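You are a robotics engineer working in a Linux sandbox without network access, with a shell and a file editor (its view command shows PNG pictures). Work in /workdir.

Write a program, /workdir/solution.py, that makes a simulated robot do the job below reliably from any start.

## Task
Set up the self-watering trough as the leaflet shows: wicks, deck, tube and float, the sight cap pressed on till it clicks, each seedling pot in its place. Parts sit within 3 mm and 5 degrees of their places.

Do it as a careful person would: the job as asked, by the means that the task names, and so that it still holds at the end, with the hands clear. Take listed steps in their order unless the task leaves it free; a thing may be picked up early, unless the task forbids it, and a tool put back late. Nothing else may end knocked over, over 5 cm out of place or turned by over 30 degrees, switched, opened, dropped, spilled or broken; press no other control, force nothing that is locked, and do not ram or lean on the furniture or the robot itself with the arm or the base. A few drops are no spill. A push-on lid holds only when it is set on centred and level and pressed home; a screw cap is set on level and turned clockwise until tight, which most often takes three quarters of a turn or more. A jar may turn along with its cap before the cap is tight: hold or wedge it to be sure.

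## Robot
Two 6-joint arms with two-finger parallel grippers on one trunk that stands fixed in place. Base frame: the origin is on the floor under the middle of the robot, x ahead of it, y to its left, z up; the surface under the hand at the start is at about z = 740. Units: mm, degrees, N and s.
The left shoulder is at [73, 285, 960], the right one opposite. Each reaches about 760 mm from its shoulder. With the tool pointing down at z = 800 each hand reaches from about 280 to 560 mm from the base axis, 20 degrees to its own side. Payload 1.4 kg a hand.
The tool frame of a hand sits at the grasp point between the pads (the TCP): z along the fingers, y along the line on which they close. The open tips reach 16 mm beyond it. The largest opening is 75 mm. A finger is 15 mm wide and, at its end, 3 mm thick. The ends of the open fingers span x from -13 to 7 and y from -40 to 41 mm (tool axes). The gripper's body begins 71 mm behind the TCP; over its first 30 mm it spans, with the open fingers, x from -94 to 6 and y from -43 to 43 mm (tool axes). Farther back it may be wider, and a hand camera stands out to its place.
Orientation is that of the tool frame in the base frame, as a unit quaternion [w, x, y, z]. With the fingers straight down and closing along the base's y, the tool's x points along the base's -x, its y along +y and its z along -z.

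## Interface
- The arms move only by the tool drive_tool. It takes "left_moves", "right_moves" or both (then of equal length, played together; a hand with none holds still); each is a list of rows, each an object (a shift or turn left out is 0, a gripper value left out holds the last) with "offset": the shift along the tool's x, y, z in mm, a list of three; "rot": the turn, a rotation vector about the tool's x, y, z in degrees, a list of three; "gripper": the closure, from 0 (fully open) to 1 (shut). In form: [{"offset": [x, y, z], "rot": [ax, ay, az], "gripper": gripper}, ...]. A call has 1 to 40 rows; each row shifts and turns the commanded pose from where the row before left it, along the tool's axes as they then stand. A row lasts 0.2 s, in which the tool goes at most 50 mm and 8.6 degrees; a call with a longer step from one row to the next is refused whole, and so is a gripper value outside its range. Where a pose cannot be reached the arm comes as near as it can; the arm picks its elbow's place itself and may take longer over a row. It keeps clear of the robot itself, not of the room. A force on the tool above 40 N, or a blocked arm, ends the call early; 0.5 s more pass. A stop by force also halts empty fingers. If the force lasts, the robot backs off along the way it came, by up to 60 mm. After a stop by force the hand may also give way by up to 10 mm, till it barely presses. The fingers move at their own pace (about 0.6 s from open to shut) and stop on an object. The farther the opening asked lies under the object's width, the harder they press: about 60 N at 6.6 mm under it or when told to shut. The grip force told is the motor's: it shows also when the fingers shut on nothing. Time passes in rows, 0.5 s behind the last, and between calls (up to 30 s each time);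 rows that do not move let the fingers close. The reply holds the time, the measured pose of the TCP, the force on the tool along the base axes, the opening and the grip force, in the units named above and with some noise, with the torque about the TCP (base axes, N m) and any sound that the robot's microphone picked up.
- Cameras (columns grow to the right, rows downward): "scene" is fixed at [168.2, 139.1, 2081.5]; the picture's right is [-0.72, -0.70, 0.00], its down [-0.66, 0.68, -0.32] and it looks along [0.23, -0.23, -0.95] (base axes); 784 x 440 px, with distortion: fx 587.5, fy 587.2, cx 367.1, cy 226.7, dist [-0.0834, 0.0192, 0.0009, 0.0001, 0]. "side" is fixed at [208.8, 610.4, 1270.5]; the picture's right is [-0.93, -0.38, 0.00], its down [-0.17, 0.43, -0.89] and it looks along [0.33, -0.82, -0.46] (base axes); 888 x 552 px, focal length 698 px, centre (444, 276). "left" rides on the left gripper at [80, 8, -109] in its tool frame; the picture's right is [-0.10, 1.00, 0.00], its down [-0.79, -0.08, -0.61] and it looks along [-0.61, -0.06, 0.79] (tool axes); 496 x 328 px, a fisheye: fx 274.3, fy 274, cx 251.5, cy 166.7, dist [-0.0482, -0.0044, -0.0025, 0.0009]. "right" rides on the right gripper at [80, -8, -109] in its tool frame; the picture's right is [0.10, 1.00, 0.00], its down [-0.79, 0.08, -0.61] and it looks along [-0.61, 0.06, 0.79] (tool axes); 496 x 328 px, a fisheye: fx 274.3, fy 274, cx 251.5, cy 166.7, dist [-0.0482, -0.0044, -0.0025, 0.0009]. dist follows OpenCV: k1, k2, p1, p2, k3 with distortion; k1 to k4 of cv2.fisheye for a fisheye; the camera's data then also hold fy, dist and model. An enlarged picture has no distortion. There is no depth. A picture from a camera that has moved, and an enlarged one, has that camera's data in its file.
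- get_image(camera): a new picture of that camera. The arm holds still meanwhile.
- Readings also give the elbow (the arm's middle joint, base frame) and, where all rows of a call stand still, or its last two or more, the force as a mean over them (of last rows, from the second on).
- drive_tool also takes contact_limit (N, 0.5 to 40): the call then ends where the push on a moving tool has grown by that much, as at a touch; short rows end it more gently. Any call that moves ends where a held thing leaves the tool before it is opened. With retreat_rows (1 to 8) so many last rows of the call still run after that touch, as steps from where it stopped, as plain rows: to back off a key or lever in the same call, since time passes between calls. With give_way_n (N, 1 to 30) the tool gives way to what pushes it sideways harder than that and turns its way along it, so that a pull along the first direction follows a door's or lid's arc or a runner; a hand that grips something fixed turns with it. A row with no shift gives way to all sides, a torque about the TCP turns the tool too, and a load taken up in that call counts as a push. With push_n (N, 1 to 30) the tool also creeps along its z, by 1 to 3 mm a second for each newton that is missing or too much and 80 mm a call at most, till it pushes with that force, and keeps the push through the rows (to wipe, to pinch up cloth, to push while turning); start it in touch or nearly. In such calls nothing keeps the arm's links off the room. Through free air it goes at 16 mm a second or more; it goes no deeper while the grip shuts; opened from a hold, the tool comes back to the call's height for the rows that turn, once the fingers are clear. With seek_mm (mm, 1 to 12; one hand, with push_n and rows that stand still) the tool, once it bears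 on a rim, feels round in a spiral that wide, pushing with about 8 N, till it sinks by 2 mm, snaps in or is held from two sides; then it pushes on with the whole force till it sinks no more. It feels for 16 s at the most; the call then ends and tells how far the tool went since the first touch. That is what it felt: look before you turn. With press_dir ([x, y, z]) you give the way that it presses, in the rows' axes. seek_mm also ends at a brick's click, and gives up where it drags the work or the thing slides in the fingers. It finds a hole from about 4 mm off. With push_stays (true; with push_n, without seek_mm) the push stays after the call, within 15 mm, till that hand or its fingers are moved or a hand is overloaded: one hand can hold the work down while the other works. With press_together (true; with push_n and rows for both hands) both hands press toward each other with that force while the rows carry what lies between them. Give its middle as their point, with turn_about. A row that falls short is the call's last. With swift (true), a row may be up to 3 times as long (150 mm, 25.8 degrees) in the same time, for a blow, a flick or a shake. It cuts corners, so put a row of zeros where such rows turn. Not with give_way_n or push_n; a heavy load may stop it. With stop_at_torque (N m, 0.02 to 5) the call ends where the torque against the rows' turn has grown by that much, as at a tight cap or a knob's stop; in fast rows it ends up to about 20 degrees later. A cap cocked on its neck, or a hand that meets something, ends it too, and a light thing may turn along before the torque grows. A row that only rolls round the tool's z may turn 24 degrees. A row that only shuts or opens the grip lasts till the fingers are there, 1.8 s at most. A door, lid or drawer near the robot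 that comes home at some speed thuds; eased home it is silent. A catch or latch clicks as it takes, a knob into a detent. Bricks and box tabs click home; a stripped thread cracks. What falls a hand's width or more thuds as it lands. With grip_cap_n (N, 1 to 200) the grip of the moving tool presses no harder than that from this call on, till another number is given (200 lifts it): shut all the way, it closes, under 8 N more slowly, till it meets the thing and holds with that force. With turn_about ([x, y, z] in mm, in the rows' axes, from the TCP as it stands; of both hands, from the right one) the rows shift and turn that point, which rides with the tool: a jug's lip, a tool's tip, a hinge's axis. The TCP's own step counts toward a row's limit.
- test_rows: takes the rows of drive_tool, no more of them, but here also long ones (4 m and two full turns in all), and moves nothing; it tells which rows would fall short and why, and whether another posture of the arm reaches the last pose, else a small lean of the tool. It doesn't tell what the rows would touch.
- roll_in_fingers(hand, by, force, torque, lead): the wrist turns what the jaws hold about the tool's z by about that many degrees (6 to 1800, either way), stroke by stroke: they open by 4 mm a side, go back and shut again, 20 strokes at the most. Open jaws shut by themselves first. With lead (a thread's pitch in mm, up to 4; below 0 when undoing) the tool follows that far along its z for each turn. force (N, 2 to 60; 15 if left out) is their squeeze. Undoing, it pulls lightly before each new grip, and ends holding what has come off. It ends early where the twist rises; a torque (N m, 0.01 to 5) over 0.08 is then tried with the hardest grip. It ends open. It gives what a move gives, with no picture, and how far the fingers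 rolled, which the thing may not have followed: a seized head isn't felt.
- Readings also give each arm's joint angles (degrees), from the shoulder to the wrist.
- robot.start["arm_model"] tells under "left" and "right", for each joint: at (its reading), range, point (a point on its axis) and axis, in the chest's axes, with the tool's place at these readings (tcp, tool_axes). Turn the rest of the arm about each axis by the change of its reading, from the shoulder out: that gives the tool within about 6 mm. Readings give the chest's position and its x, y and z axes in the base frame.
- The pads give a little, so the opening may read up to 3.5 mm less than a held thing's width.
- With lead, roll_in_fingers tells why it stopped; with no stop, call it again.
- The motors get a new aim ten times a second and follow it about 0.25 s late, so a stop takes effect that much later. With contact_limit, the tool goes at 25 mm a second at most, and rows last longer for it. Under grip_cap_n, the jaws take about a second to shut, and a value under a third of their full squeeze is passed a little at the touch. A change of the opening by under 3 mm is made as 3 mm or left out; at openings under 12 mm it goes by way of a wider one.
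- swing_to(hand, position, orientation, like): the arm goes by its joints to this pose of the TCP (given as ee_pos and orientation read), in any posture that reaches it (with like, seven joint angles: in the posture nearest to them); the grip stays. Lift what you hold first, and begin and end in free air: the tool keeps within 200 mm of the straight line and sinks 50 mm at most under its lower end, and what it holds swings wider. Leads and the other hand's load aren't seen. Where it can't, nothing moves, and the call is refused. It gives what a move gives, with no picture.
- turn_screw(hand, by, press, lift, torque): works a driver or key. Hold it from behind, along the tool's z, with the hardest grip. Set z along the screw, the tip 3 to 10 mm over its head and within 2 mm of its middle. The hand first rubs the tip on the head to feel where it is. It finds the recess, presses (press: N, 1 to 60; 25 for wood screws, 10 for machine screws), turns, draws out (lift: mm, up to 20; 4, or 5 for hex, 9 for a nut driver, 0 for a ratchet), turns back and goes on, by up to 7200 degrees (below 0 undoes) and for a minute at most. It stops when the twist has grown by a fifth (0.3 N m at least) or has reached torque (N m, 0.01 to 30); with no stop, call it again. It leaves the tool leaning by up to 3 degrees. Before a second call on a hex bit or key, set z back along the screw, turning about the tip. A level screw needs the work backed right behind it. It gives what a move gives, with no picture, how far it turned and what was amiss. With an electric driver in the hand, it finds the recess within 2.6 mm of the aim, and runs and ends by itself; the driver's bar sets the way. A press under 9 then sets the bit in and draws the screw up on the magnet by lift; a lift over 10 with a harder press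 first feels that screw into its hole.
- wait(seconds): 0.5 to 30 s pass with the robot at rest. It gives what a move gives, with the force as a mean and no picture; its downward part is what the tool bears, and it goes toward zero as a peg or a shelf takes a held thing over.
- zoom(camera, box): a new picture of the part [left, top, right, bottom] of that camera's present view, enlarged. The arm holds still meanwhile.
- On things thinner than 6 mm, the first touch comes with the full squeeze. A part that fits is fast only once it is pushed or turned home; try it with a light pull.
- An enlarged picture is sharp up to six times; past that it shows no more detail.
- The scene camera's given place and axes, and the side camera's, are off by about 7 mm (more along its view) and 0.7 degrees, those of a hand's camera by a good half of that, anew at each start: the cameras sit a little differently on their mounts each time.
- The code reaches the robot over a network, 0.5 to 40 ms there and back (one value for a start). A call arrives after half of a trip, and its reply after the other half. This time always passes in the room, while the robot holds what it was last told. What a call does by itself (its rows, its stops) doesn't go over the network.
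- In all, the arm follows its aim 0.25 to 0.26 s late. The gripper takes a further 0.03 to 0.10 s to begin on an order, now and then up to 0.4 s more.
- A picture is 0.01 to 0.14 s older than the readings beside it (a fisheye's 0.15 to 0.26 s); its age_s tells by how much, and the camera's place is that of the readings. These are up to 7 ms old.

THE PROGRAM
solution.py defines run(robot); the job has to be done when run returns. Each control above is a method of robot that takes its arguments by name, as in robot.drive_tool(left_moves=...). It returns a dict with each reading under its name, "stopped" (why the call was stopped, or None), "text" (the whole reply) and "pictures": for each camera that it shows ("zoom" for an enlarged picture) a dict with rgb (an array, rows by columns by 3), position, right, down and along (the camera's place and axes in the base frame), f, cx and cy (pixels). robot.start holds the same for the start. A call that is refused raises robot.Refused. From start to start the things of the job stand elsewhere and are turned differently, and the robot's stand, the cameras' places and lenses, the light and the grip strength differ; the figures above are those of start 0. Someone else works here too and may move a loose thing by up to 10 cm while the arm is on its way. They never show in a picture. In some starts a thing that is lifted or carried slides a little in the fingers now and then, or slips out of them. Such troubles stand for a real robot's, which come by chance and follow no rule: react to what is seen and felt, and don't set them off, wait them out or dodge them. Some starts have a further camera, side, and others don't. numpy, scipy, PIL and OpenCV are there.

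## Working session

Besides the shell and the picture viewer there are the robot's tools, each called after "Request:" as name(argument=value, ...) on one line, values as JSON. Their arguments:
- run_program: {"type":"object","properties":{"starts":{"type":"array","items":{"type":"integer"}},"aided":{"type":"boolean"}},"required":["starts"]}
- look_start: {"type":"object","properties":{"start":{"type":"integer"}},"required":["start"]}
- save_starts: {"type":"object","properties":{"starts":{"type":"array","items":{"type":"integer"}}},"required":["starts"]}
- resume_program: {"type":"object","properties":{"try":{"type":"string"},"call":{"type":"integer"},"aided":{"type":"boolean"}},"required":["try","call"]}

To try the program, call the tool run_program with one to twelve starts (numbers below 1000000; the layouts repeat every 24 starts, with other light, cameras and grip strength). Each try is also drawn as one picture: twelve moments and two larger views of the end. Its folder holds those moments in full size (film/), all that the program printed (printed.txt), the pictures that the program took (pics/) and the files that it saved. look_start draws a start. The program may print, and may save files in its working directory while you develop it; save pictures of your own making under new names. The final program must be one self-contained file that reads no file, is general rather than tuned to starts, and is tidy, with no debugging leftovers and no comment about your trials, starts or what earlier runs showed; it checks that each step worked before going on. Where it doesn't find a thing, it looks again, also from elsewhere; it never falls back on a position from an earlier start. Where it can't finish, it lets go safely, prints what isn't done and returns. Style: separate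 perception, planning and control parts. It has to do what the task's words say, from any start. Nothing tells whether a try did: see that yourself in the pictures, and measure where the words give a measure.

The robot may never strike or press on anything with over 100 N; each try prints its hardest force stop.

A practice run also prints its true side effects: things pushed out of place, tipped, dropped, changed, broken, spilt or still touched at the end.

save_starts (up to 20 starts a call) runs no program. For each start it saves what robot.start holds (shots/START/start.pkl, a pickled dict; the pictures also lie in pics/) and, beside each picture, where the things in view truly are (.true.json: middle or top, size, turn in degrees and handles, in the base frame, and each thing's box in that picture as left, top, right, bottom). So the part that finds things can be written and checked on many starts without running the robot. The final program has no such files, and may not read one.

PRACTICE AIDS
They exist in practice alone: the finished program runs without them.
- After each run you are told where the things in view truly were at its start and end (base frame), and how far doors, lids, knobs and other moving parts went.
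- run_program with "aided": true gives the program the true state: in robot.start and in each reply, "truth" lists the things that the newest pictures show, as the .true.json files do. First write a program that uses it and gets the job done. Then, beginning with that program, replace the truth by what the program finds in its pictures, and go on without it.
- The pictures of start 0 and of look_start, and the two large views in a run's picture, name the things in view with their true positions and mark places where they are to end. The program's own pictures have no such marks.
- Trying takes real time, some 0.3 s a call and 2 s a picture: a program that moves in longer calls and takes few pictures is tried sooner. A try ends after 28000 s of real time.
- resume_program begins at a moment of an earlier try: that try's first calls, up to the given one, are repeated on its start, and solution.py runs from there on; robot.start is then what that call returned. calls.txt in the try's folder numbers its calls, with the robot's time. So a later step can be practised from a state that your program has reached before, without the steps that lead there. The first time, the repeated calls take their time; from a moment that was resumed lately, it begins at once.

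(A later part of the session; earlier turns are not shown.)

```bash
cd /workdir; cat src/e_survey.py src/f_plan.py src/h_hand.py
```

```text
# ======================================================================================
# Perception: finding things on the table
# ======================================================================================

PIXEL = 1.2                                   # mm on the table for a pixel of the plan view
CORNER, EXTENT = np.array([100.0, 820.0]), np.array([860.0, 1640.0])     # its nearest left corner, and its size


def plan_view(views):
    """Joins pictures from one place into the view of a camera there that looks straight down."""
    eye = views[0].told[:3, 3]
    f, size = (eye[2] - TABLE) / PIXEL, tuple((EXTENT / PIXEL).astype(int))
    centre = (eye[:2] - CORNER) * (1, -1) / PIXEL
    axes = np.diag([1.0, -1.0, -1.0])
    total, weight = np.zeros((*size[::-1], 3), np.float32), np.full((*size[::-1], 1), 1e-9, np.float32)
    for view in views:
        lens = np.array([[view.f, 0, view.centre[0]], [0, view.f, view.centre[1]], [0, 0, 1]])
        H = lens @ view.told[:3, :3].T @ axes @ np.array([[1, 0, -centre[0]], [0, 1, -centre[1]], [0, 0, f]])
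        inside = cv2.distanceTransform(np.pad(np.ones(view.size[::-1] - 2, np.uint8), 1), cv2.DIST_L1, 3)
        image, inside = (cv2.warpPerspective(a.astype(np.float32), H, size, flags=cv2.INTER_LINEAR | cv2.WARP_INVERSE_MAP)
                         for a in (view.rgb, inside))
        shared = (inside > 2) & (weight[..., 0] > 4)
        if shared.sum() > 500:
            image *= (total[shared] / weight[shared]).mean(0) / image[shared].mean(0)
        total += image * inside[..., None] ** 2
        weight += inside[..., None] ** 2
    rgb = np.clip(total / weight, 0, 255).astype(np.uint8)
    return View(dict(rgb=rgb, f=f, cx=centre[0] + 0.5, cy=centre[1] + 0.5, position=eye, right=axes[0], down=axes[1], along=axes[2]))


def disc(radius):
    return cv2.getStructuringElement(cv2.MORPH_ELLIPSE, (2 * int(radius / PIXEL) + 1,) * 2)


def bare_table(view):
    """Where a plan view shows bare table, and the log colour of each pixel less the table's there."""
    gx, gy = view.slopes(1.2)
    edges = np.sqrt((gx ** 2 + gy ** 2).mean(2))
    plain = (edges < 0.085) & (view.rgb.max(2) > 0)
    plain = cv2.morphologyEx(plain.astype(np.uint8), cv2.MORPH_OPEN, disc(5))
    count, labels = cv2.connectedComponents(plain, connectivity=4)
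    middle = labels[len(labels) // 6:-len(labels) // 6, int(230 / PIXEL):int(600 / PIXEL)]
    bare = labels == 1 + np.bincount(middle.ravel(), minlength=count + 1)[1:].argmax()
    weight = cv2.resize(bare.astype(np.float32), None, fx=0.125, fy=0.125, interpolation=cv2.INTER_AREA)
    colour = cv2.resize(view.log * bare[..., None], None, fx=0.125, fy=0.125, interpolation=cv2.INTER_AREA)
    near, wide = ([cv2.GaussianBlur(a, (0, 0), blur) for a in (colour, weight)] for blur in (4, 25))
    level = (near[0] + 0.05 * wide[0]) / (near[1] + 0.05 * wide[1] + 1e-9)[..., None]
    return bare, view.log - cv2.resize(level, tuple(view.size))


def lookup(image, pixels):
    x, y = np.moveaxis(np.rint(pixels).astype(int), -1, 0)
    return image[np.clip(y, 0, image.shape[0] - 1), np.clip(x, 0, image.shape[1] - 1)]


def resting_poses(kind, lying):
    """The ways that a part can rest on the table over the origin."""
    if not kind.round:
        return frame(about(2, np.arange(0, 360, 4)), TABLE * UP)
    if not lying:
        return frame(None, TABLE * UP)[None]
    turns = about(2, np.arange(0, 180 if kind.reversible else 360, 10)) @ about(1, 90)
    return frame(turns, (TABLE + kind.radius) * UP - turns[..., 2] * kind.height / 2)


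def sweep(view, eye, shape, poses, spots, plausible, blur):
    """Scores a shape's edges for every pose moved to every spot; gives the best (score, pose) of each neighbourhood.

    `plausible` picks, for a pose, the spots that are worth scoring. `eye` is the camera's pose.
    """
    found, back = [], inv(eye)
    cells = np.unique((spots[:, :2] // 160).astype(int), axis=0, return_inverse=True)[1].ravel()
    for pose in poses:
        worth = plausible(pose, spots)
        for cell in np.unique(cells[worth]):
            here = spots[worth & (cells == cell)]
            middle = here.mean(0)
            T = back @ shifted(pose, middle)
            samples = Samples(view, shape, T, ())
            if len(samples) < 8:
                continue
            some = np.linspace(0, len(samples) - 1, min(len(samples), 70)).astype(int)
            pixels = view.project(apply(T, samples.points[some]) + ((here - middle) @ eye[:3, :3])[:, None])
            scores = saturate(view.response(pixels, samples.normals[some], samples.cues[some], blur)).mean(1)
            for _ in range(4):
                best = scores.argmax()
                found.append((scores[best], shifted(pose, here[best])))
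                scores[np.linalg.norm(here - here[best], axis=1) < 15] = -1
    return sorted(found, key=lambda item: -item[0])


def opened(mask, radius):
    return cv2.morphologyEx(mask.astype(np.uint8), cv2.MORPH_OPEN, disc(radius)) > 0


class Survey:
    """Finds parts in a plan view, one after the other; what is left over is clutter."""

    def __init__(self, view, eye):
        self.view, self.eye = view, eye
        self.bare, self.colour = bare_table(view)
        self.unexplained = ~self.bare
        self.known = []

    def pixels(self, points):
        return self.view.project(apply(inv(self.eye), points))

    def silhouette(self, kind, pose, margin):
        mask = np.zeros(self.bare.shape, np.uint8)
        cv2.fillConvexPoly(mask, cv2.convexHull(np.rint(self.pixels(apply(pose, kind.corners()))).astype(np.int32)), 1)
        return cv2.dilate(mask, disc(margin)) > 0

    def explain(self, kind, pose):
        self.known.append((kind.shape, inv(self.eye) @ pose, 0.5))
        self.unexplained &= ~self.silhouette(kind, pose, 4)

    def _plausible(self, kind, mask, pose, spots):
        """A part lies where the mask is; a big one also has free table round it."""
        def share(points):
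            return lookup(mask, self.pixels(apply(pose, points) + spots[worth, None])).mean(1)
        worth = np.ones(len(spots), bool)
        if kind.round:
            return share(np.outer((0.1, 0.3, 0.6, 0.9), UP * kind.steps[0][1])) > 0.4
        x, y, a, b, _ = kind.slabs[0]
        inside = np.array([(x + i * (a - 3), y + j * (b - 3), 0) for i in (0, -1, -0.5, 0.5, 1) for j in (-1, 1)])
        worth[worth] = share(inside[:2]) > 0
        worth[worth] = share(inside) > 0.65
        worth[worth] = share(inside + np.sign(inside - (x, y, 0)) * 25) < 0.75
        return worth

    def candidates(self, kind, poses, near, within):
        """Fits of the part's shape within some distance of a point, the best first."""
        mask = opened(self.unexplained, 3) & ~opened(self.unexplained, 50) if kind.round else self.unexplained
        step = 2.0 if kind.round else 5.0
        spots = np.stack(np.meshgrid(np.arange(170, 860, step), np.arange(-760, 760, step), 0.0), -1).reshape(-1, 3)
        spots = spots[np.linalg.norm(spots[:, :2] - near[:2], axis=1) < within]
        spots = spots[lookup(cv2.dilate(mask.astype(np.uint8), disc(30)), self.pixels(spots + TABLE * UP)) > 0]
        rough = sweep(self.view, self.eye, kind.far_shape, poses, spots,
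                      lambda *a: self._plausible(kind, mask, *a), 1.5 if kind.round else 3)
        tried, fits = np.zeros((0, 2, 3)), []
        for _, pose in rough:
            marks = apply(pose, [UP * kind.height / 2, kind.corners()[0]])
            apart = np.linalg.norm(tried - marks, axis=2)
            if len(tried) < (20 if kind.round else 6) and (apart[:, 0] < 25).sum() < 3 and (apart[:, 1] > 12).all():
                tried = np.vstack([tried, marks[None]])
                spread = level_variances(pose, (step, step, 8), (0.6, 0.6, 4))
                fits.append(fit_shape(self.view, kind.far_shape, inv(self.eye) @ pose, spread, self.known))
        return sorted((f for f in fits if f and f.seen > 0.4), key=lambda f: -f.score)


# ======================================================================================
# Planning: free space, grasps, the hops of a part to its seat, and the arm's ways
# ======================================================================================

FAR = 25.0          # clearances count up to this
HOP_COST = 4.0


class Room:
    """The obstacles: the table, the prisms of known things and the clutter of unknown ones."""

    def __init__(self, prisms, clutter):
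        self.prisms, self.clutter = prisms, clutter

    def distance(self, points):
        flat = points.reshape(-1, 3)
        d = np.minimum(flat[:, 2] - TABLE, self.clutter.distance(flat))
        low = np.flatnonzero(flat[:, 2] < max([p[-1] for p in self.prisms], default=0) + 2 * FAR)
        x, y, z = flat[low].T.copy()
        for px, py, yaw, a, b, r, top in self.prisms:
            c, s = direction(yaw)[:2]
            k = np.flatnonzero((np.abs(x - px) < a * abs(c) + b * abs(s) + r + 2 * FAR)
                               & (np.abs(y - py) < a * abs(s) + b * abs(c) + r + 2 * FAR) & (z < top + 2 * FAR))
            dx, dy = x[k] - px, y[k] - py
            u, v, up = np.abs(dx * c + dy * s) - a, np.abs(dy * c - dx * s) - b, z[k] - top
            side = np.hypot(np.maximum(u, 0), np.maximum(v, 0)) + np.minimum(np.maximum(u, v), 0) - r
            apart = np.hypot(np.maximum(side, 0), np.maximum(up, 0)) + np.minimum(np.maximum(side, up), 0)
            d[low[k]] = np.minimum(d[low[k]], apart)
        return d.reshape(points.shape[:-1])

    def clearance(self, poses, balls):
        """How far the balls, carried by each of the poses, keep from everything."""
        points = balls[:, :3] @ poses[..., :3, :3].swapaxes(-1, -2) + poses[..., None, :3, 3]
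        return np.minimum((self.distance(points) - balls[:, 3]).min(-1), FAR)

    def arm_clearance(self, arm, q, balls):
        """The same for a hand at these joint angles, with the wrist's motor that stands out ahead of it."""
        poses, points, axes = arm.chain(q)
        motor = self.distance(points[..., 4, :] - 66 * axes[..., 4, :]) - 52
        return np.minimum(self.clearance(poses, balls), motor)


class Site:
    """Where a part is taken or left: its pose, how high it must rise from there, and how wide the fingers open."""

    def __init__(self, pose, rise=45.0, play=6.0):
        self.pose, self.rise, self.play = pose, rise, play

    def spins(self, kind):
        """The part's poses that look alike here."""
        if not kind.round:
            return self.pose[None]
        if self.pose[2, 2] > 0.7:
            return self.pose @ frame(about(2, np.arange(0, 360, 10)))
        level = heading(self.pose[2, :2])
        return self.pose @ frame(about(2, level + np.arange(0, 360, 15)))


class Hop:
    """One pick and place: the tool's poses at the two sites."""

    def __init__(self, hand, grasp, source, target, take, leave, cost):
        self.hand, self.grasp, self.source, self.target = hand, grasp, source, target
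        self.take, self.leave, self.cost = take, leave, cost


def hold_costs(room, arm, poses, gap, rise):
    """How awkward each of the tool poses is, from 0 to infinity (blocked or out of reach)."""
    cost = np.full(poses.shape[:-2], np.inf)
    q, slack = arm.solve(poses)
    slack = np.minimum(slack, arm.solve(shifted(poses, np.multiply.outer(rise, UP)))[1])
    ok = (slack > 2.5) & (poses[..., 2, 2] < -0.3)
    if ok.any():
        clear = room.arm_clearance(arm, q[ok], hand_balls(gap))
        awkward = (np.maximum(9 - clear, 0) / 3.5) ** 2 + (np.maximum(9 - slack[ok], 0) / 4) ** 2
        cost[ok] = np.where(clear > 1.2, awkward + (q[ok][:, 4] / 45) ** 2 + (q[ok][:, 5] / 130) ** 2, np.inf)
    return cost


def site_costs(room, hands, kind, sites):
    """For each site and each (hand, grasp): the least cost of holding the part there, and the tool's pose for it."""
    options = list(itertools.product(hands, kind.grasps))
    costs, poses = np.full((len(sites), len(options)), np.inf), np.zeros((len(sites), len(options), 4, 4))
    spins = [site.spins(kind) for site in sites]
    for key in {(len(s), site.play) for s, site in zip(spins, sites)}:
        group = [i for i, site in enumerate(sites) if (len(spins[i]), site.play) == key]
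        parts, rise = np.array([spins[i] for i in group]), np.array([[sites[i].rise] for i in group])
        for k, (hand, grasp) in enumerate(options):
            tools = parts @ grasp.pose
            cost = hold_costs(room, hand.arm, tools, min(grasp.width + 2 * key[1], FULL_GAP), rise)
            cost += (np.arcsin(np.clip(tools[..., 2, 1], -1, 1)) / (15 * DEG)) ** 2
            best = np.arange(len(group)), cost.argmin(1)
            costs[group, k], poses[group, k] = cost[best] + grasp.penalty / 2, tools[best]
    return options, costs, poses


def resting_sites_old(room, kind, lying):
    """Free places on the table where a part can be set down for a while."""
    spots = np.array([(x, y, TABLE) for x in range(260, 640, 45) for y in range(-560, 561, 45)], float)
    spots = spots[room.clutter.on_table(spots)]
    if not kind.round:
        poses = [frame(about(2, yaw), spots) for yaw in range(0, 360, 20)]
    else:
        poses = [frame(None, spots)]
        turns = [about(2, yaw) @ about(1, 90) for yaw in range(0, 360, 30)] if lying else []
        poses += [frame(R, spots + UP * kind.radius - R[:, 2] * kind.height / 2) for R in turns]
    poses, balls = np.concatenate(poses), kind.balls()
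    points = balls[:, :3] @ poses[:, :3, :3].swapaxes(1, 2) + poses[:, None, :3, 3]
    free = room.clutter.on_table(points).all(1)
    points[..., 2] = TABLE + 2 * FAR
    return poses[free]
# ======================================================================================
# Control: one hand
# ======================================================================================

FULL_GAP = 75.0


class Hand:
    """Drives one arm to true poses, keeping track of the pose that it was last told to take."""

    def __init__(self, robot, side, belief):
        self.robot, self.side = robot, side
        self.arm = Arm(robot.start["arm_model"][side], np.array(robot.start["chest position"]))
        self.reply = robot.start
        self.tool = ToolNode(belief, self.arm, *self._readings())
        self.camera = Camera(robot, side, belief, self.tool)
        self.command = self.tool.told
        self.held = None

    def _readings(self):
        w, x, y, z = self.reply[self.side + "_orientation"]
        told = frame(Rotation.from_quat([x, y, z, w]).as_matrix(), self.reply[self.side + "_ee_pos"])
        return told, self.arm.angles(self.reply[self.side + "_joint angles"])

    @property
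    def pose(self):
        return self.tool.pose

    @property
    def gap(self):
        return self.reply[self.side + "_finger_gap"]

    @property
    def force(self):
        return np.array(self.reply[self.side + "_force"])

    def send(self, rows, **options):
        """Plays the rows; tells whether the call ran to its end."""
        self.reply = self.robot.drive_tool(**{self.side + "_moves": rows}, **options)
        self.tool.moved(*self._readings())
        for row in rows:
            self.command = twisted(self.command, np.r_[row.get("offset", [0] * 3), np.array(row.get("rot", [0] * 3)) * DEG])
        lag = twist_between(self.command, self.tool.told)
        lost = np.linalg.norm(lag[:3]) > 20 or np.linalg.norm(lag[3:]) > 5 * DEG
        if self.reply["stopped"] or lost:
            self.command = self.tool.told
        return not (self.reply["stopped"] or lost)

    def drive(self, commands, step, gap=None, **options):
        """Goes through the commanded poses by at most `step` mm a row, and comes to rest."""
        rows, at = [], self.command
        for goal in commands:
            d = twist_between(at, goal)
            n = int(np.ceil(max(np.linalg.norm(d[:3]) / step, np.linalg.norm(d[3:]) / (min(step / 4, 7) * DEG), 1e-3)))
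            poses = [blend(at, goal, i / n) for i in range(n + 1)]
            rows += [twist_between(a, b) for a, b in zip(poses, poses[1:])]
            at = goal
        rows = [{"offset": d[:3].tolist(), "rot": (d[3:] / DEG).tolist()} for d in rows + [np.zeros(6)]]
        if gap is not None:
            rows[0]["gripper"] = float(np.clip(1 - gap / FULL_GAP, 0, 1))
        return all(self.send(rows[i:i + 40], **options) for i in range(0, len(rows), 40))

    def follow(self, joint_path, step=35, gap=None):
        """Travels along a list of true joint angles."""
        return self.drive([self.arm.pose(q - self.tool.error) for q in joint_path], step, gap)

    def go(self, pose, step=12, gap=None, **options):
        """Moves straight to a true pose nearby, allowing for how far the arm now trails its command."""
        change = twist_between(self.tool.told, self.tool.told_for(pose))
        return self.drive([twisted(self.command, change)], step, gap, **options)

    def settle(self, pose, within=0.7, tries=4):
        """Goes to the pose and corrects until the readings agree with it."""
        for _ in range(tries):
            miss = twist_between(self.pose, pose)
            if np.linalg.norm(miss[:3]) < within and np.linalg.norm(miss[3:]) < max(within, 0.6) * DEG:
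                break
            if not self.go(pose):
                return False
        return True

    def open(self, gap):
        self.send([{"gripper": float(np.clip(1 - gap / FULL_GAP, 0, 1))}])

    def close(self, force):
        self.send([{"gripper": 1.0}], grip_cap_n=force)
```

```bash
cd /workdir; for f in dev/build.py dev/lib.py dev/rec.py dev/e_look.py dev/e_scene.py dev/common.py dev/sv.py dev/sv2.py; do echo "## $f"; cat $f; done; ls runs shots | head -80
```

```text
## dev/build.py
import glob,sys
src=''.join(open(f).read() for f in sorted(glob.glob('/workdir/src/*.py')))
for f in sys.argv[1:]: src+='\n\n'+open(f).read()
open('/workdir/solution.py','w').write(src.rstrip()+'\n'); compile(src,'s','exec')
## dev/lib.py
import glob,os,sys,pickle,json
_src=''.join(open(f).read() for f in sorted(glob.glob('/workdir/src/*.py')))
open('/tmp/whole.py','w').write(_src)
exec(compile(_src,'/tmp/whole.py','exec'))
np.set_printoptions(precision=2,suppress=True,linewidth=200)
def draw(view,items,scale=1,screens=(),gain=1.0):
    im=np.clip(view.rgb[:,:,::-1]*float(gain),0,255).astype(np.uint8)
    im=cv2.resize(im,None,fx=scale,fy=scale,interpolation=cv2.INTER_CUBIC)
    for shape,T,col in items:
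        s=Samples(view,shape,T,screens)
        for p in s.pixels: cv2.circle(im,tuple(np.round(((p+0.5)*scale-0.5)*16).astype(int)),12,col,-1,cv2.LINE_AA,4)
    return im
def grid(ims,n,out='/workdir/v/a.png'):
    h=max(i.shape[0] for i in ims); w=max(i.shape[1] for i in ims)
    ims=[cv2.copyMakeBorder(i,0,h-i.shape[0],0,w-i.shape[1],0) for i in ims]
    while len(ims)%n: ims.append(np.zeros((h,w,3),np.uint8))
    cv2.imwrite(out,np.vstack([np.hstack(ims[i:i+n]) for i in range(0,len(ims),n)]))
def q2R(q): return Rotation.from_quat([q[1],q[2],q[3],q[0]]).as_matrix()
def adj(T):
    R,t=T[:3,:3],T[:3,3]; K=np.array([[0,-t[2],t[1]],[t[2],0,-t[0]],[-t[1],t[0],0]])
    return np.block([[R,K@R],[np.zeros((3,3)),R]])
## dev/rec.py
import pickle as _pk
np.set_printoptions(precision=2,suppress=True,linewidth=200)
_F=open('out.txt','w')
def P(*a): print(*a,file=_F,flush=True)
def truth_pose(t):
    c=np.array(t['centre'],float)
    if t['tilt']>45:
        R=about(2,t['yaw'])@about(1,t['tilt']); return frame(R,c-R[:,2]*t['size'][2]/2)
    return flat_pose(c[0],c[1],t['foot_top_z'][0],t['yaw'])
def park(h):
    s=np.sign(h.arm.base[1]); q=np.array([80.*s,-5,95,75,0,0])
    q0=h.tool.q; ok=h.follow([q0+(q-q0)*k/12 for k in range(1,13)]); P('park',ok,h.tool.q,h.reply['stopped'])
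## dev/e_look.py
def goto(h,T):
    q,sl=h.arm.solve(T); q0=h.tool.q+h.tool.error
    if sl<0: P('unreach',T[:3,3],sl); return False
    n=max(2,int(np.abs(q-q0).max()/6)); ok=h.follow([q0+(q-q0)*k/n for k in range(1,n+1)]); h.settle(T,1.5,1); return ok
def run(robot):
    b=Belief(); hands={s:Hand(robot,s,b) for s in('left','right')}; side=Camera(robot,'side',b)
    D={'start':robot.start,'looks':[],'grip':[]}
    things={}
    for t in robot.start['truth']: things[t['name']+str(t['centre'])]=t
    for h in hands.values():
        for g in (40,75):
            h.open(g); v=h.camera.zoom(np.array([150,80]),np.array([360,270]))
            f=fit_shape(v,finger_outline(h.gap),*b.expect(h.camera,h.tool)); b.update(h.camera,h.tool,f)
            P(h.side,g,f.found,f.count,twist_between(h.camera.mount,h.camera.local)/np.r_[1,1,1,DEG,DEG,DEG])
    def look(h,t,az,tilt,z=868,back=0):
        c=np.array(t['centre'],float); az=az+heading(c-h.arm.base)
        R=tool_rotation(az,tilt); p=c-R[:,2]*(z-c[2])/abs(R[2,2])-direction(az)*back
        if not goto(h,frame(R,p)): return
        s=np.array(t['size'],float); v=h.camera.look_at(c[None],min(s.max()/2+14,150))
        D['looks'].append(dict(t=t,view=dict(rgb=v.rgb,f=v.f,cx=v.centre[0]+.5,cy=v.centre[1]+.5,position=v.told[:3,3],right=v.told[:3,0],down=v.told[:3,1],along=v.told[:3,2]),cam=h.camera.pose,tool=h.pose,gap=h.gap,q=h.tool.q,side=h.side))
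    h=hands['left']
    for t in things.values():
        if t['name']=='pot deck':
            for az,tilt,back in((0,15,10),(-50,10,20),(50,10,20),(0,35,0)): look(h,t,az,tilt,back=back)
    park(h)
    h=hands['right']; seen=set()
    for t in things.values():
        if t['name'] in seen or not any(k in t['name'] for k in('wick','tube','float','seedling','cap','watering','block')): continue
        if t['name']=='clay wick' and t['centre'][0]<400: continue
        seen.add(t['name'])
        for az,tilt in(((0,15),(-45,5),(45,0),(10,35)) if 'cap' in t['name'] or 'float' in t['name'] else ((-25,10),(20,30))): look(h,t,az,tilt,z=880 if 'float' in t['name'] or 'pot' in t['name'] else 868)
    if robot.start['truth'][0]['centre'][0]==565:
      for az,g in ((22,75),(22,20),(-68,75),(-68,20),(100,75),(-20,75)):
        if goto(h,frame(tool_rotation(az,15),(430,-170,900))):
            h.open(g); v=side.look_at(apply(h.pose,[(-10,0,-85)]),135)
            D['grip'].append(dict(rgb=v.rgb,f=v.f,centre=v.centre,cam=v.told,tool=h.pose,gap=h.gap,q=h.tool.q))
    _pk.dump(D,open('data.pkl','wb'))
## dev/e_scene.py
def run(robot):
    b=Belief(); hands=[Hand(robot,s,b) for s in('left','right')]; scene=Camera(robot,'scene',b)
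    D={'start':robot.start,'fingers':[],'tiles':[]}
    for h in hands:
        for g in (75,40,14):
            h.open(g); h.send([{}])
            D['fingers'].append((h.side,h.gap,h.tool.told,robot.zoom(camera=h.side,box=[150,80,360,270])['pictures']['zoom']))
        h.open(75)
        park(h)
    w,hh=scene.size
    for i in range(2):
        for j in range(2):
            r=robot.zoom(camera='scene',box=[int(v) for v in (max(0,i*w/2-12),max(0,j*hh/2-7),min(w,(i+1)*w/2+12),min(hh,(j+1)*hh/2+7))])
            D['tiles'].append(r['pictures']['zoom'])
    r=robot.get_image(camera='scene'); D['raw']=r['pictures']['scene']; D['truth']=r.get('truth'); D['q']=[h.tool.q for h in hands]
    _pk.dump(D,open('data.pkl','wb'))
## dev/common.py
import pickle, json, glob, numpy as np, cv2
def truth(s):
    T={}
    for f in glob.glob(f'/workdir/shots/{s}/pics/*.true.json'):
        for t in json.load(open(f))['things']:
            T[(t['name'],tuple(t['centre']))]=t
    return list(T.values())
def start(s): return pickle.load(open(f'/workdir/shots/{s}/start.pkl','rb'))
def loadpic(base):
    p=json.load(open(base+'.json'))
    for k in ('position','right','down','along','dist'):
        if k in p: p[k]=np.array(p[k],float)
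    p['rgb']=cv2.imread(base+'.png')[:,:,::-1].copy()
    return p
def proj(p,X):
    X=np.atleast_2d(np.array(X,float)); d=X-p['position']
    x,y,z=d@p['right'],d@p['down'],d@p['along']
    fy=p.get('fy',p['f'])
    if p.get('model')=='fisheye':
        r=np.hypot(x,y); th=np.arctan2(r,z); k=p['dist']
        t=th*(1+k[0]*th**2+k[1]*th**4+k[2]*th**6+k[3]*th**8)
        u,v=t*x/np.maximum(r,1e-9),t*y/np.maximum(r,1e-9)
    else:
        u,v=x/z,y/z
        if 'dist' in p:
            k1,k2,p1,p2,k3=p['dist']; r2=u*u+v*v; s=1+k1*r2+k2*r2**2+k3*r2**3
            u,v=u*s+2*p1*u*v+p2*(r2+2*u*u), v*s+p1*(r2+2*v*v)+2*p2*u*v
    return np.stack([p['cx']+p['f']*u,p['cy']+fy*v],1)
def ortho(p,O,U,V,ur,vr,s,gain=1.0,grid=10):
    us=np.arange(ur[0],ur[1],1/s); vs=np.arange(vr[1],vr[0],-1/s)
    uu,vv=np.meshgrid(us,vs); X=np.array(O,float)+uu.reshape(-1,1)*np.array(U)+vv.reshape(-1,1)*np.array(V)
    px=proj(p,X).astype(np.float32)-0.5
    im=cv2.remap(p['rgb'][:,:,::-1],px[:,0].reshape(uu.shape),px[:,1].reshape(uu.shape),cv2.INTER_LINEAR)
    im=np.clip(im*float(gain),0,255).astype(np.uint8); ov=im.copy()
    if grid:
        for u in range(int(np.ceil(ur[0]/grid))*grid,ur[1],grid):
            x=int(round((u-ur[0])*s)); cv2.line(ov,(x,0),(x,im.shape[0]),(0,255,255) if u else (0,0,255))
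        for v in range(int(np.ceil(vr[0]/grid))*grid,vr[1],grid):
            y=int(round((vr[1]-v)*s)); cv2.line(ov,(0,y),(im.shape[1],y),(0,255,255) if v else (0,0,255))
        im=cv2.addWeighted(im,0.75,ov,0.25,0)
    return im
## dev/sv.py
from lib import *
from common import truth
def load(s):
    f=sorted(glob.glob(f'/workdir/runs/0[01][089]_start{s}/data.pkl'))[-1]
    return pickle.load(open(f,'rb'))
def truth_pose(t):
    c=np.array(t['centre'],float)
    if t['tilt']>45:
        R=about(2,t['yaw'])@about(1,t['tilt']); return frame(R,c-R[:,2]*t['size'][2]/2)
    return flat_pose(c[0],c[1],t['foot_top_z'][0],t['yaw'])
if __name__=='__main__':
    ims=[]
    for s in map(int,sys.argv[1:]):
        D=load(s); v=plan_view([View(t) for t in D['tiles']]); bare,rel=bare_table(v)
        im=v.rgb[:,:,::-1].copy(); cs,_=cv2.findContours(bare.astype(np.uint8),cv2.RETR_LIST,cv2.CHAIN_APPROX_NONE); cv2.drawContours(im,cs,-1,(0,255,255),2)
        ims.append(cv2.resize(im,None,fx=.42,fy=.42,interpolation=cv2.INTER_AREA))
    grid(ims,6)
## dev/sv2.py
from sv import *
import time
KN={'trough leaflet':LEAFLET,'watering trough':TROUGH,'pot deck':DECK,'parts block':BLOCK,'pink seedling pot':POTS['pink'],'yellow seedling pot':POTS['yellow'],'blue seedling pot':POTS['blue'],'level tube':TUBE,'clay wick':WICK,'level float':FLOAT,'sight cap':CAP}
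for s in map(int,sys.argv[1:]):
    D=load(s); v=plan_view([View(t) for t in D['tiles']]); S=Survey(v,v.told); tr=truth(s); out=[]
    near=np.array([500,0,0]); within=900
    for name,kind in KN.items():
        t0=time.time(); poses=resting_poses(kind,kind is CAP)
        if kind is FLOAT: poses=shifted(poses,5*UP)
        if kind is LEAFLET: poses=poses[56:80]
        if kind is BLOCK: poses=poses[:45]
        fits=S.candidates(kind,poses,near,within)
        Ts=[truth_pose(t) for t in tr if t['name']==name]
        if kind is LEAFLET: Ts=[T@frame(None,(0,-96.5,0)) for T in Ts]
        def ok(f):
            W=S.eye@f.pose
            return '?' if not Ts else '*' if any(np.linalg.norm((W-T)[:2,3])<40 and (kind is BLOCK or (W[:3,2]@T[:3,2]>.9 if kind.round else W[:3,0]@T[:3,0]>.98)) for T in Ts) else ''
        n=3 if kind is WICK else 1
        good=[f for f in fits if ok(f)]; bad=[f for f in fits if not ok(f)]
        out.append(f"{kind.name[:4]} "+'/'.join(f'{f.score*100:.0f}' for f in good[:n])+(f'>{bad[0].score*100:.0f}' if bad else '')+('' if len(good)>=n and (not bad or bad[0].score<good[n-1].score) else '!!!')+(f'[{time.time()-t0:.1f}]' if len(sys.argv)<4 else ''))
        if kind is WICK:
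            u=[]
            for f in good:
                if all(np.linalg.norm((f.pose-g.pose)[:2,3])>10 for g in u): u.append(f)
            good=u; out[-1]+=f'({len(u)})'
        if kind is BLOCK: blk=good[0]; continue
        if kind is FLOAT: S.explain(BLOCK,S.eye@blk.pose)
        for f in good[:n]: S.explain(kind,S.eye@f.pose)
        if kind is TROUGH and good: near=(S.eye@good[0].pose)[:3,3]; within=560
    print(s,' '.join(out),flush=True)
runs:
003_start0
005_start0
006_start0
007_start0
008_start0
008_start1
008_start6
009_start10
009_start11
009_start12
009_start13
009_start14
009_start2
009_start3
009_start4
009_start5
009_start7
009_start8
009_start9
010_start15
010_start16
010_start17
010_start18
010_start19
010_start20
010_start21
010_start22
010_start23
011_start0
011_start3

shots:
0
1
10
1000
1001
1002
1003
11
12
13
14
15
16
17
18
19
2
20
21
22
23
24
25
26
27
28
29
3
30
31
4
5
50006
50007
50008
50009
6
7
777777
777778
777779
777780
8
9
```

View /workdir/start0/pics/000_side.png

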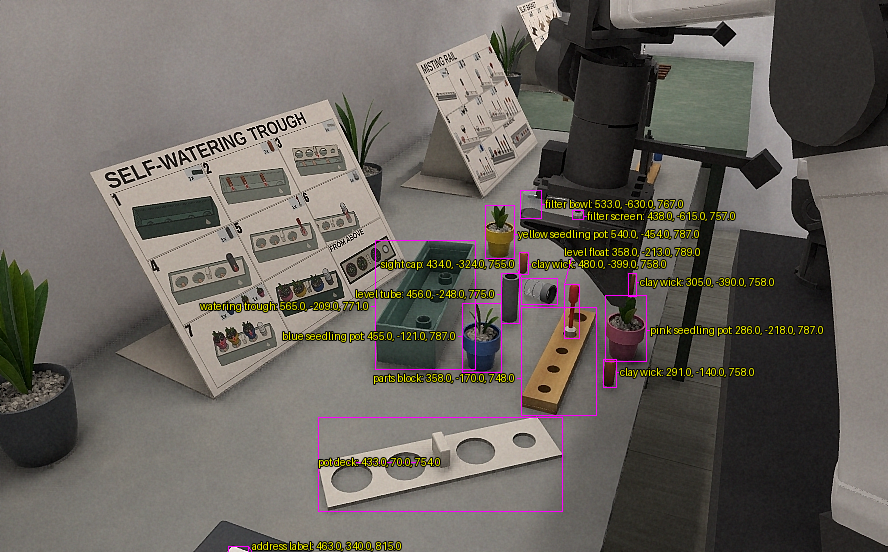

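```bash
cd /workdir; cat dev/plotlay.py; cd dev; python3 plotlay.py 0 1 2 3 4 5 6 7 8 9 10 11 2>&1 | tail -3; ls -la /workdir/v | head
```

```text
import pickle, json, glob, numpy as np, cv2
def truth(s):
    T={}
    for f in glob.glob(f'shots/{s}/pics/*.true.json'):
        for t in json.load(open(f))['things']:
            T[(t['name'],tuple(t['centre']))]=t
    return list(T.values())
if __name__=='__main__':
  tiles=[]
  for s in range(24):
    st=pickle.load(open(f'shots/{s}/start.pkl','rb'))
    im=np.full((240,400,3),255,np.uint8)
    k=0.28
    def P(x,y): return (int(200-y*k),int(235-x*k))
    for sy in (300,-300):
        cv2.circle(im,P(60,sy),4,(0,0,0),-1)
        cv2.circle(im,P(60,sy),int(560*k),(200,200,200),1)
    for t in truth(s):
        if 'size' not in t: print(t); continue
        n=t['name']; c=t['centre']; sz=t['size']; a=np.radians(t['yaw'])
        col=(160,160,160)
        for w,cc in {'watering':(0,120,0),'wick':(0,0,200),'deck':(200,0,200),'tube':(0,0,0),'float':(0,100,255),'pink':(200,130,255),'yellow':(0,200,230),'blue':(255,0,0),'sight':(200,200,0),'block':(0,150,200)}.items():
            if w in n: col=cc
        if t['tilt']>45: sz=[sz[0],sz[2],sz[1]]
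        u=np.array([np.cos(a),np.sin(a)]);v=np.array([-u[1],u[0]])
        pts=[P(*(np.array(c[:2])+i*u*sz[0]/2+j*v*sz[1]/2)) for i,j in[(1,1),(1,-1),(-1,-1),(-1,1)]]
        cv2.polylines(im,[np.array(pts)],True,col,1)
        if 'watering' in n or 'deck' in n: cv2.circle(im,P(*(np.array(c[:2])+u*sz[0]*0.4)),3,col,-1)
    cv2.putText(im,f"{s} {'side' if 'side' in st['pictures'] else ''}",(5,15),0,0.5,(0,0,0))
    cv2.rectangle(im,(0,0),(399,239),(0,0,0))
    tiles.append(im)
  cv2.imwrite('v/lay.png',np.vstack([np.hstack(tiles[i:i+4]) for i in range(0,24,4)]))
    st=pickle.load(open(f'shots/{s}/start.pkl','rb'))
                   ~~~~^^^^^^^^^^^^^^^^^^^^^^^^^^^^^
FileNotFoundError: [Errno 2] No such file or directory: 'shots/0/start.pkl'
total 14724
drwxr-xr-x 2 agent agent    4096 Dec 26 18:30 .
drwxr-xr-x 9 agent agent    4096 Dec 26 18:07 ..
-rw-r--r-- 1 agent agent 1260545 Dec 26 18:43 a.png
-rw-r--r-- 1 agent agent 2923817 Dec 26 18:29 b.png
-rw-r--r-- 1 agent agent 3054200 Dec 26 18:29 c.png
-rw-r--r-- 1 agent agent 3070767 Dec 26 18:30 d.png
-rw-r--r-- 1 agent agent  151153 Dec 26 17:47 lay.png
-rw-r--r-- 1 agent agent 4089091 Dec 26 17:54 m.png
-rw-r--r-- 1 agent agent  510598 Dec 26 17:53 ref.png
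```

View /workdir/v/lay.png

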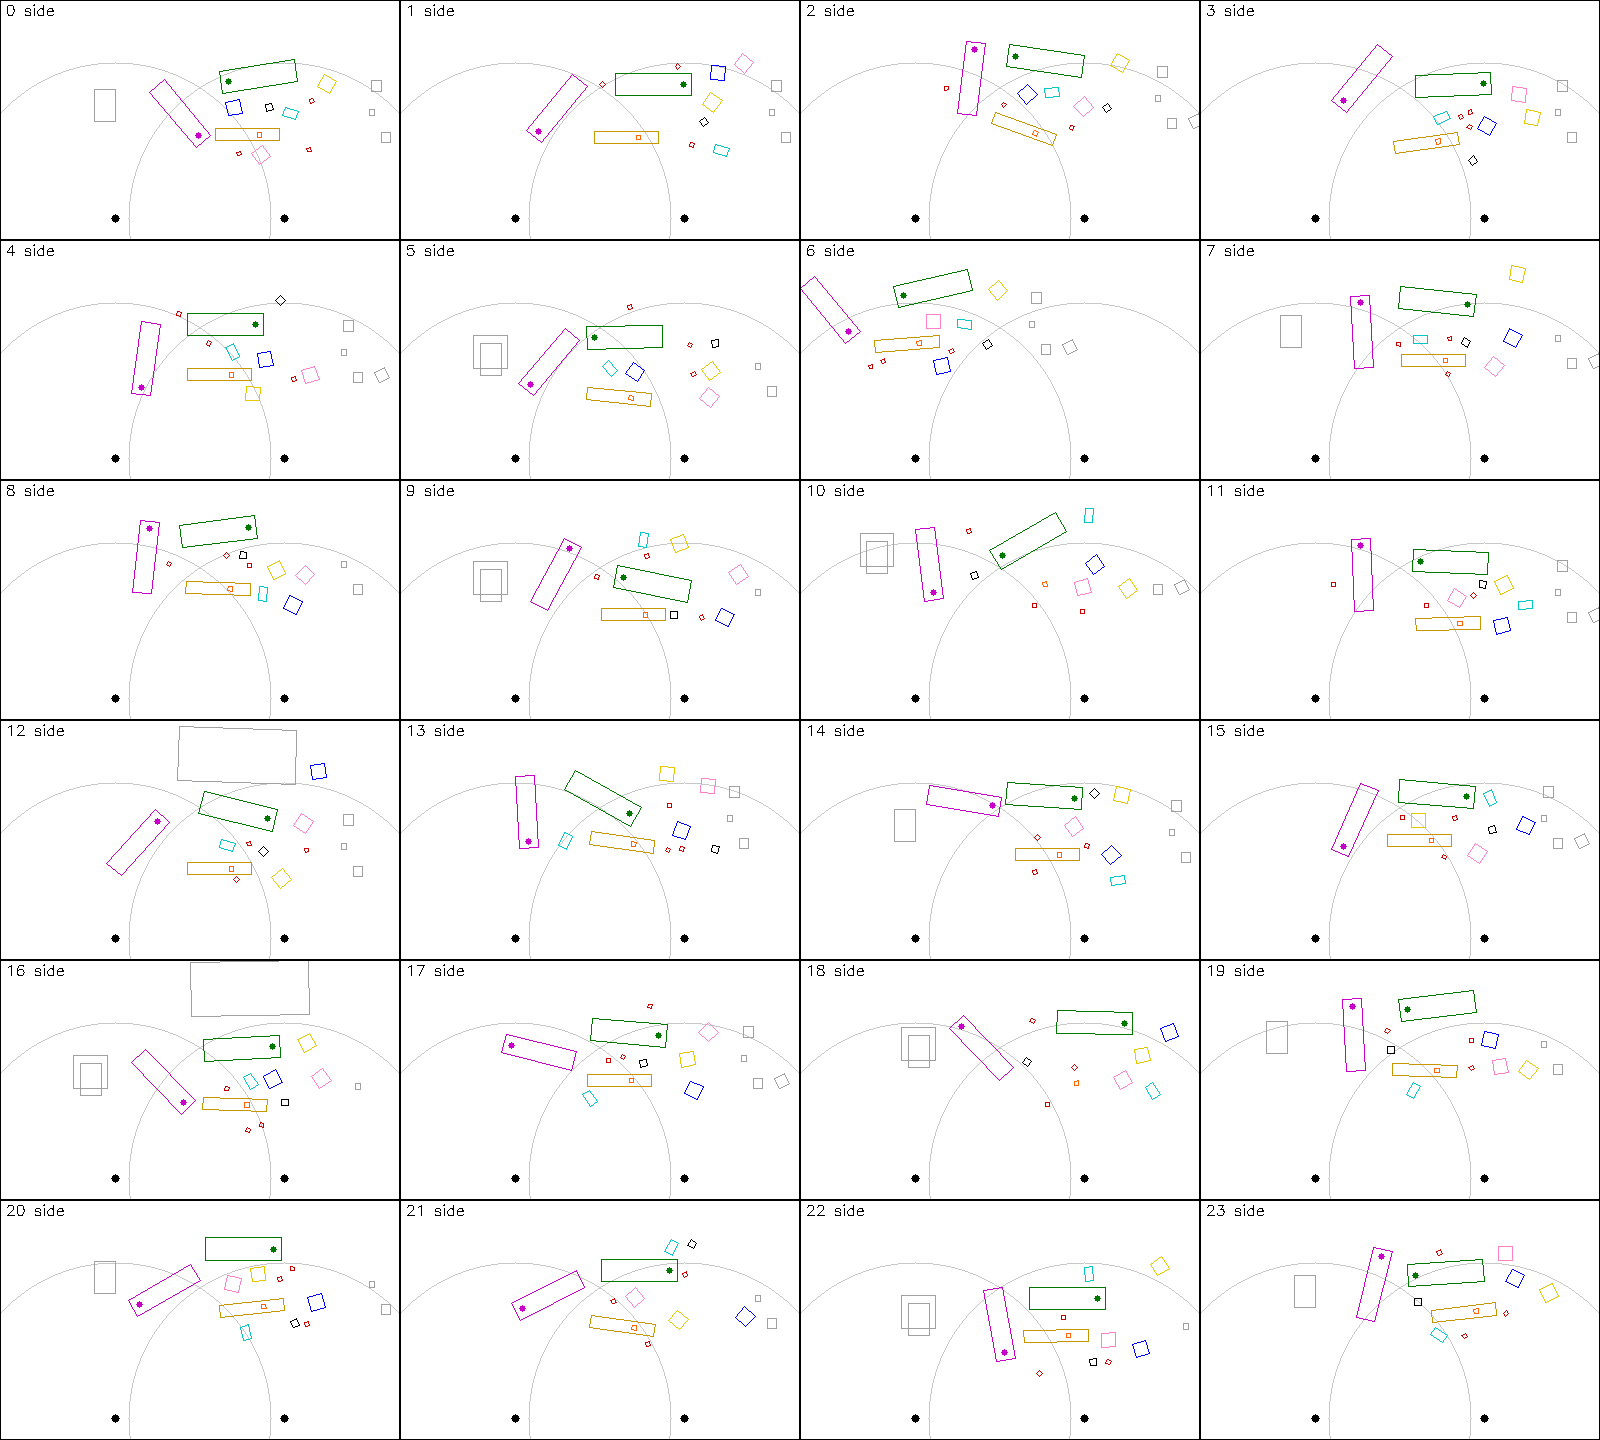

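```bash
cd /workdir; python3 - <<'EOF'
import re
s=open('src/e_survey.py').read()
i=s.index('class Survey:')
s=s[:i]+'''class Survey:
    """Finds parts in a plan view, one after the other; what is left over is clutter."""

    def __init__(self, view, eye):
        self.view, self.eye = view, eye
        self.bare = bare_table(view)
        self.unexplained = ~self.bare
        self.known = []

    def pixels(self, points):
        return self.view.project(apply(inv(self.eye), points))

    def silhouette(self, kind, pose, margin):
        mask = np.zeros(self.bare.shape, np.uint8)
        cv2.fillConvexPoly(mask, cv2.convexHull(np.rint(self.pixels(apply(pose, kind.corners()))).astype(np.int32)), 1)
        return cv2.dilate(mask, disc(margin)) > 0

    def explain(self, kind, pose):
        self.known.append((kind.shape, inv(self.eye) @ pose, 0.5))
        self.unexplained &= ~self.silhouette(kind, pose, 4)

    def _plausible(self, kind, mask, pose, spots):
        """A part lies where the mask is, with mostly free table round it."""
        def share(image, points):
            return lookup(image, self.pixels(points + spots[worth, None])).mean(1)
        worth = np.ones(len(spots), bool)
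        if kind.round:
            axis = apply(pose, np.outer((0.1, 0.3, 0.6, 0.9), UP * kind.steps[0][1]))
            worth[worth] = share(mask, axis) > (0.2 if kind is CAP else 0.4)
            worth[worth] = share(mask, ring_points(kind.radius + 35, 0, n=12) + axis.mean(0)) < 0.55
            return worth
        x, y, a, b, _ = kind.slabs[0]
        inside = np.array([(x + i * (a - 3), y + j * (b - 3), 0) for i in (0, -1, -0.5, 0.5, 1) for j in (-1, 1)])
        worth[worth] = share(mask, apply(pose, inside[:2])) > 0
        worth[worth] = share(mask, apply(pose, inside)) > 0.65
        worth[worth] = share(mask, apply(pose, inside + np.sign(inside - (x, y, 0)) * 25)) < 0.75
        return worth

    def fit(self, kind, pose, covariance):
        return fit_shape(self.view, kind.far_shape, inv(self.eye) @ pose, covariance, self.known)

    def candidates(self, kind, poses, near, within):
        """Fits of the part's shape within some distance of a point, the best first."""
        mask = opened(self.unexplained, 2) if kind.round else self.unexplained
        step = 2.0 if kind.round else 5.0
        spots = np.stack(np.meshgrid(np.arange(170, 860, step), np.arange(-760, 760, step), 0.0), -1).reshape(-1, 3)
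        spots = spots[np.linalg.norm(spots[:, :2] - near[:2], axis=1) < within]
        small = mask & ~opened(mask, 50) if kind.round else mask
        spots = spots[lookup(cv2.dilate(small.astype(np.uint8), disc(30)), self.pixels(spots + TABLE * UP)) > 0]
        rough = sweep(self.view, self.eye, kind.far_shape, poses, spots,
                      lambda *a: self._plausible(kind, mask, *a), 1.5 if kind.round else 3)
        tried, fits = np.zeros((0, 2, 3)), []
        for _, pose in rough:
            marks = apply(pose, [UP * kind.height / 2, kind.corners()[0]])
            apart = np.linalg.norm(tried - marks, axis=2)
            if len(tried) < (40 if kind is CAP else 16 if kind.round else 6) \\
                    and (apart[:, 0] < 30).sum() < 3 and (apart[:, 1] > 12).all():
                tried = np.vstack([tried, marks[None]])
                fits.append(self.fit(kind, pose, level_variances(pose, (step, step, 8), (0.6, 0.6, 4))))
        return sorted((f for f in fits if f and f.seen > 0.4), key=lambda f: -f.score)
'''
a=s.index('def bare_table'); b=s.index('def lookup')
s=s[:a]+'''def bare_table(view):
    """Where a plan view shows bare table: the largest plain patch in front of the robot."""
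    gx, gy = view.slopes(1.2)
    plain = opened((np.sqrt((gx ** 2 + gy ** 2).mean(2)) < 0.085) & (view.rgb.max(2) > 0), 5)
    count, labels = cv2.connectedComponents(plain.astype(np.uint8), connectivity=4)
    middle = labels[len(labels) // 6:-len(labels) // 6, int(230 / PIXEL):int(600 / PIXEL)]
    return labels == 1 + np.bincount(middle.ravel(), minlength=count + 2)[1:].argmax()


'''+s[b:]
open('src/e_survey.py','w').write(s)
EOF
cat > dev/sv3.py <<'EOF'
from sv import *
import time
KN={'watering trough':TROUGH,'trough leaflet':LEAFLET,'pot deck':DECK,'parts block':BLOCK,'level float':FLOAT,'pink seedling pot':POTS['pink'],'yellow seedling pot':POTS['yellow'],'blue seedling pot':POTS['blue'],'level tube':TUBE,'clay wick':WICK,'sight cap':CAP}
for s in map(int,sys.argv[1:]):
    D=load(s); v=plan_view([View(t) for t in D['tiles']]); S=Survey(v,v.told); tr=truth(s); out=[]; found={}
    near=np.array([500,0,0]); T0=time.time()
    for name,kind in KN.items():
        t0=time.time(); poses=resting_poses(kind,kind is CAP); c,within=near,(900 if kind is TROUGH else 330 if kind is LEAFLET else 560)
        if kind is FLOAT: poses=shifted(poses,5*UP); c,within=blk[:3,3],70
        if kind is LEAFLET: poses=poses[56:80]
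        if kind is BLOCK: poses=poses[:45]
        fits=S.candidates(kind,poses,c,within)
        Ts=[truth_pose(t) for t in tr if t['name']==name]
        if kind is LEAFLET: Ts=[T@frame(None,(0,-96.5,0)) for T in Ts]
        def ok(f):
            W=S.eye@f.pose
            return '?' if not Ts else '*' if any(np.linalg.norm((W-T)[:2,3])<40 and (kind is BLOCK or (W[:3,2]@T[:3,2]>.9 if kind.round else W[:3,0]@T[:3,0]>.98)) for T in Ts) else ''
        n=3 if kind is WICK else 1
        good=[f for f in fits if ok(f)]; bad=[f for f in fits if not ok(f)]
        if kind is WICK:
            u=[]
            for f in good:
                if all(np.linalg.norm((f.pose-g.pose)[:2,3])>14 for g in u): u.append(f)
            good=u
        out.append(f"{kind.name[:4]} "+'/'.join(f'{f.score*100:.0f}' for f in good[:n])+(f'>{bad[0].score*100:.0f}' if bad else '')+('' if len(good)>=n and (not bad or bad[0].score<good[n-1].score) else '!!!'))
        found[name]=[(S.eye@f.pose) for f in good[:n]]
        if kind is BLOCK: blk=S.eye@good[0].pose; continue
        for f in good[:n]: S.explain(kind,S.eye@f.pose)
        if kind is FLOAT: S.explain(BLOCK,blk)
        if kind is TROUGH and good: near=(S.eye@good[0].pose)[:3,3]
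    print(s,' '.join(out),f'[{time.time()-T0:.0f}]',flush=True)
    pickle.dump(dict(found=found,un=S.unexplained,bare=S.bare,eye=S.eye),open(f'/tmp/sv{s}.pkl','wb'))
EOF
cd dev; export OMP_NUM_THREADS=1; (python3 sv3.py 0 1 2 3 4 5 6 7 8 9 10 11 > /tmp/o1 2>&1 &) ; python3 sv3.py 12 13 14 15 16 17 18 19 20 21 22 23 > /tmp/o2 2>&1; sleep 15; cat /tmp/o1 /tmp/o2
```

```text
0 trou 63>56 leaf 69 deck 71>50 part 58>37 floa 52>23 pink 51>12 yell 46>14 blue 54>8 tube 53>23 wick 64/62/59>24 sigh 48>34 [30]
1 trou 56>49 leaf 61 deck 71>50 part 60>39 floa 54>25 pink 44>13 yell 49>13 blue 48>10 tube 55>24 wick 67/66/62>26 sigh 48>46 [32]
12 trou 56>50 leaf 75>33 deck 72>51 part 52>33 floa 50>23 pink 47>21 yell 45>14 blue 48>10 tube 57>29 wick 67/67/65>32 sigh >33!!! [31]
Traceback (most recent call last):
  File "/workdir/dev/sv3.py", line 27, in <module>
    if kind is BLOCK: blk=S.eye@good[0].pose; continue
                                ~~~~^^^
IndexError: list index out of range
```

```bash
cd /workdir/dev; cat > /tmp/t.py <<'EOF'
import sys; sys.path.insert(0,'/workdir/dev')
from sv import *
ims=[]
for s in (12,13):
    D=load(s); v=plan_view([View(t) for t in D['tiles']]); S=Survey(v,v.told)
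    im=v.rgb[:,:,::-1].copy(); cs,_=cv2.findContours(S.bare.astype(np.uint8),cv2.RETR_LIST,cv2.CHAIN_APPROX_NONE); cv2.drawContours(im,cs,-1,(0,255,255),1)
    ims.append(im[450:1300,50:700])
grid(ims,2)
EOF
python3 /tmp/t.py; cat /tmp/o1
```

```text
0 trou 63>56 leaf 69 deck 71>50 part 58>37 floa 52>23 pink 51>12 yell 46>14 blue 54>8 tube 53>23 wick 64/62/59>24 sigh 48>34 [30]
1 trou 56>49 leaf 61 deck 71>50 part 60>39 floa 54>25 pink 44>13 yell 49>13 blue 48>10 tube 55>24 wick 67/66/62>26 sigh 48>46 [32]
```

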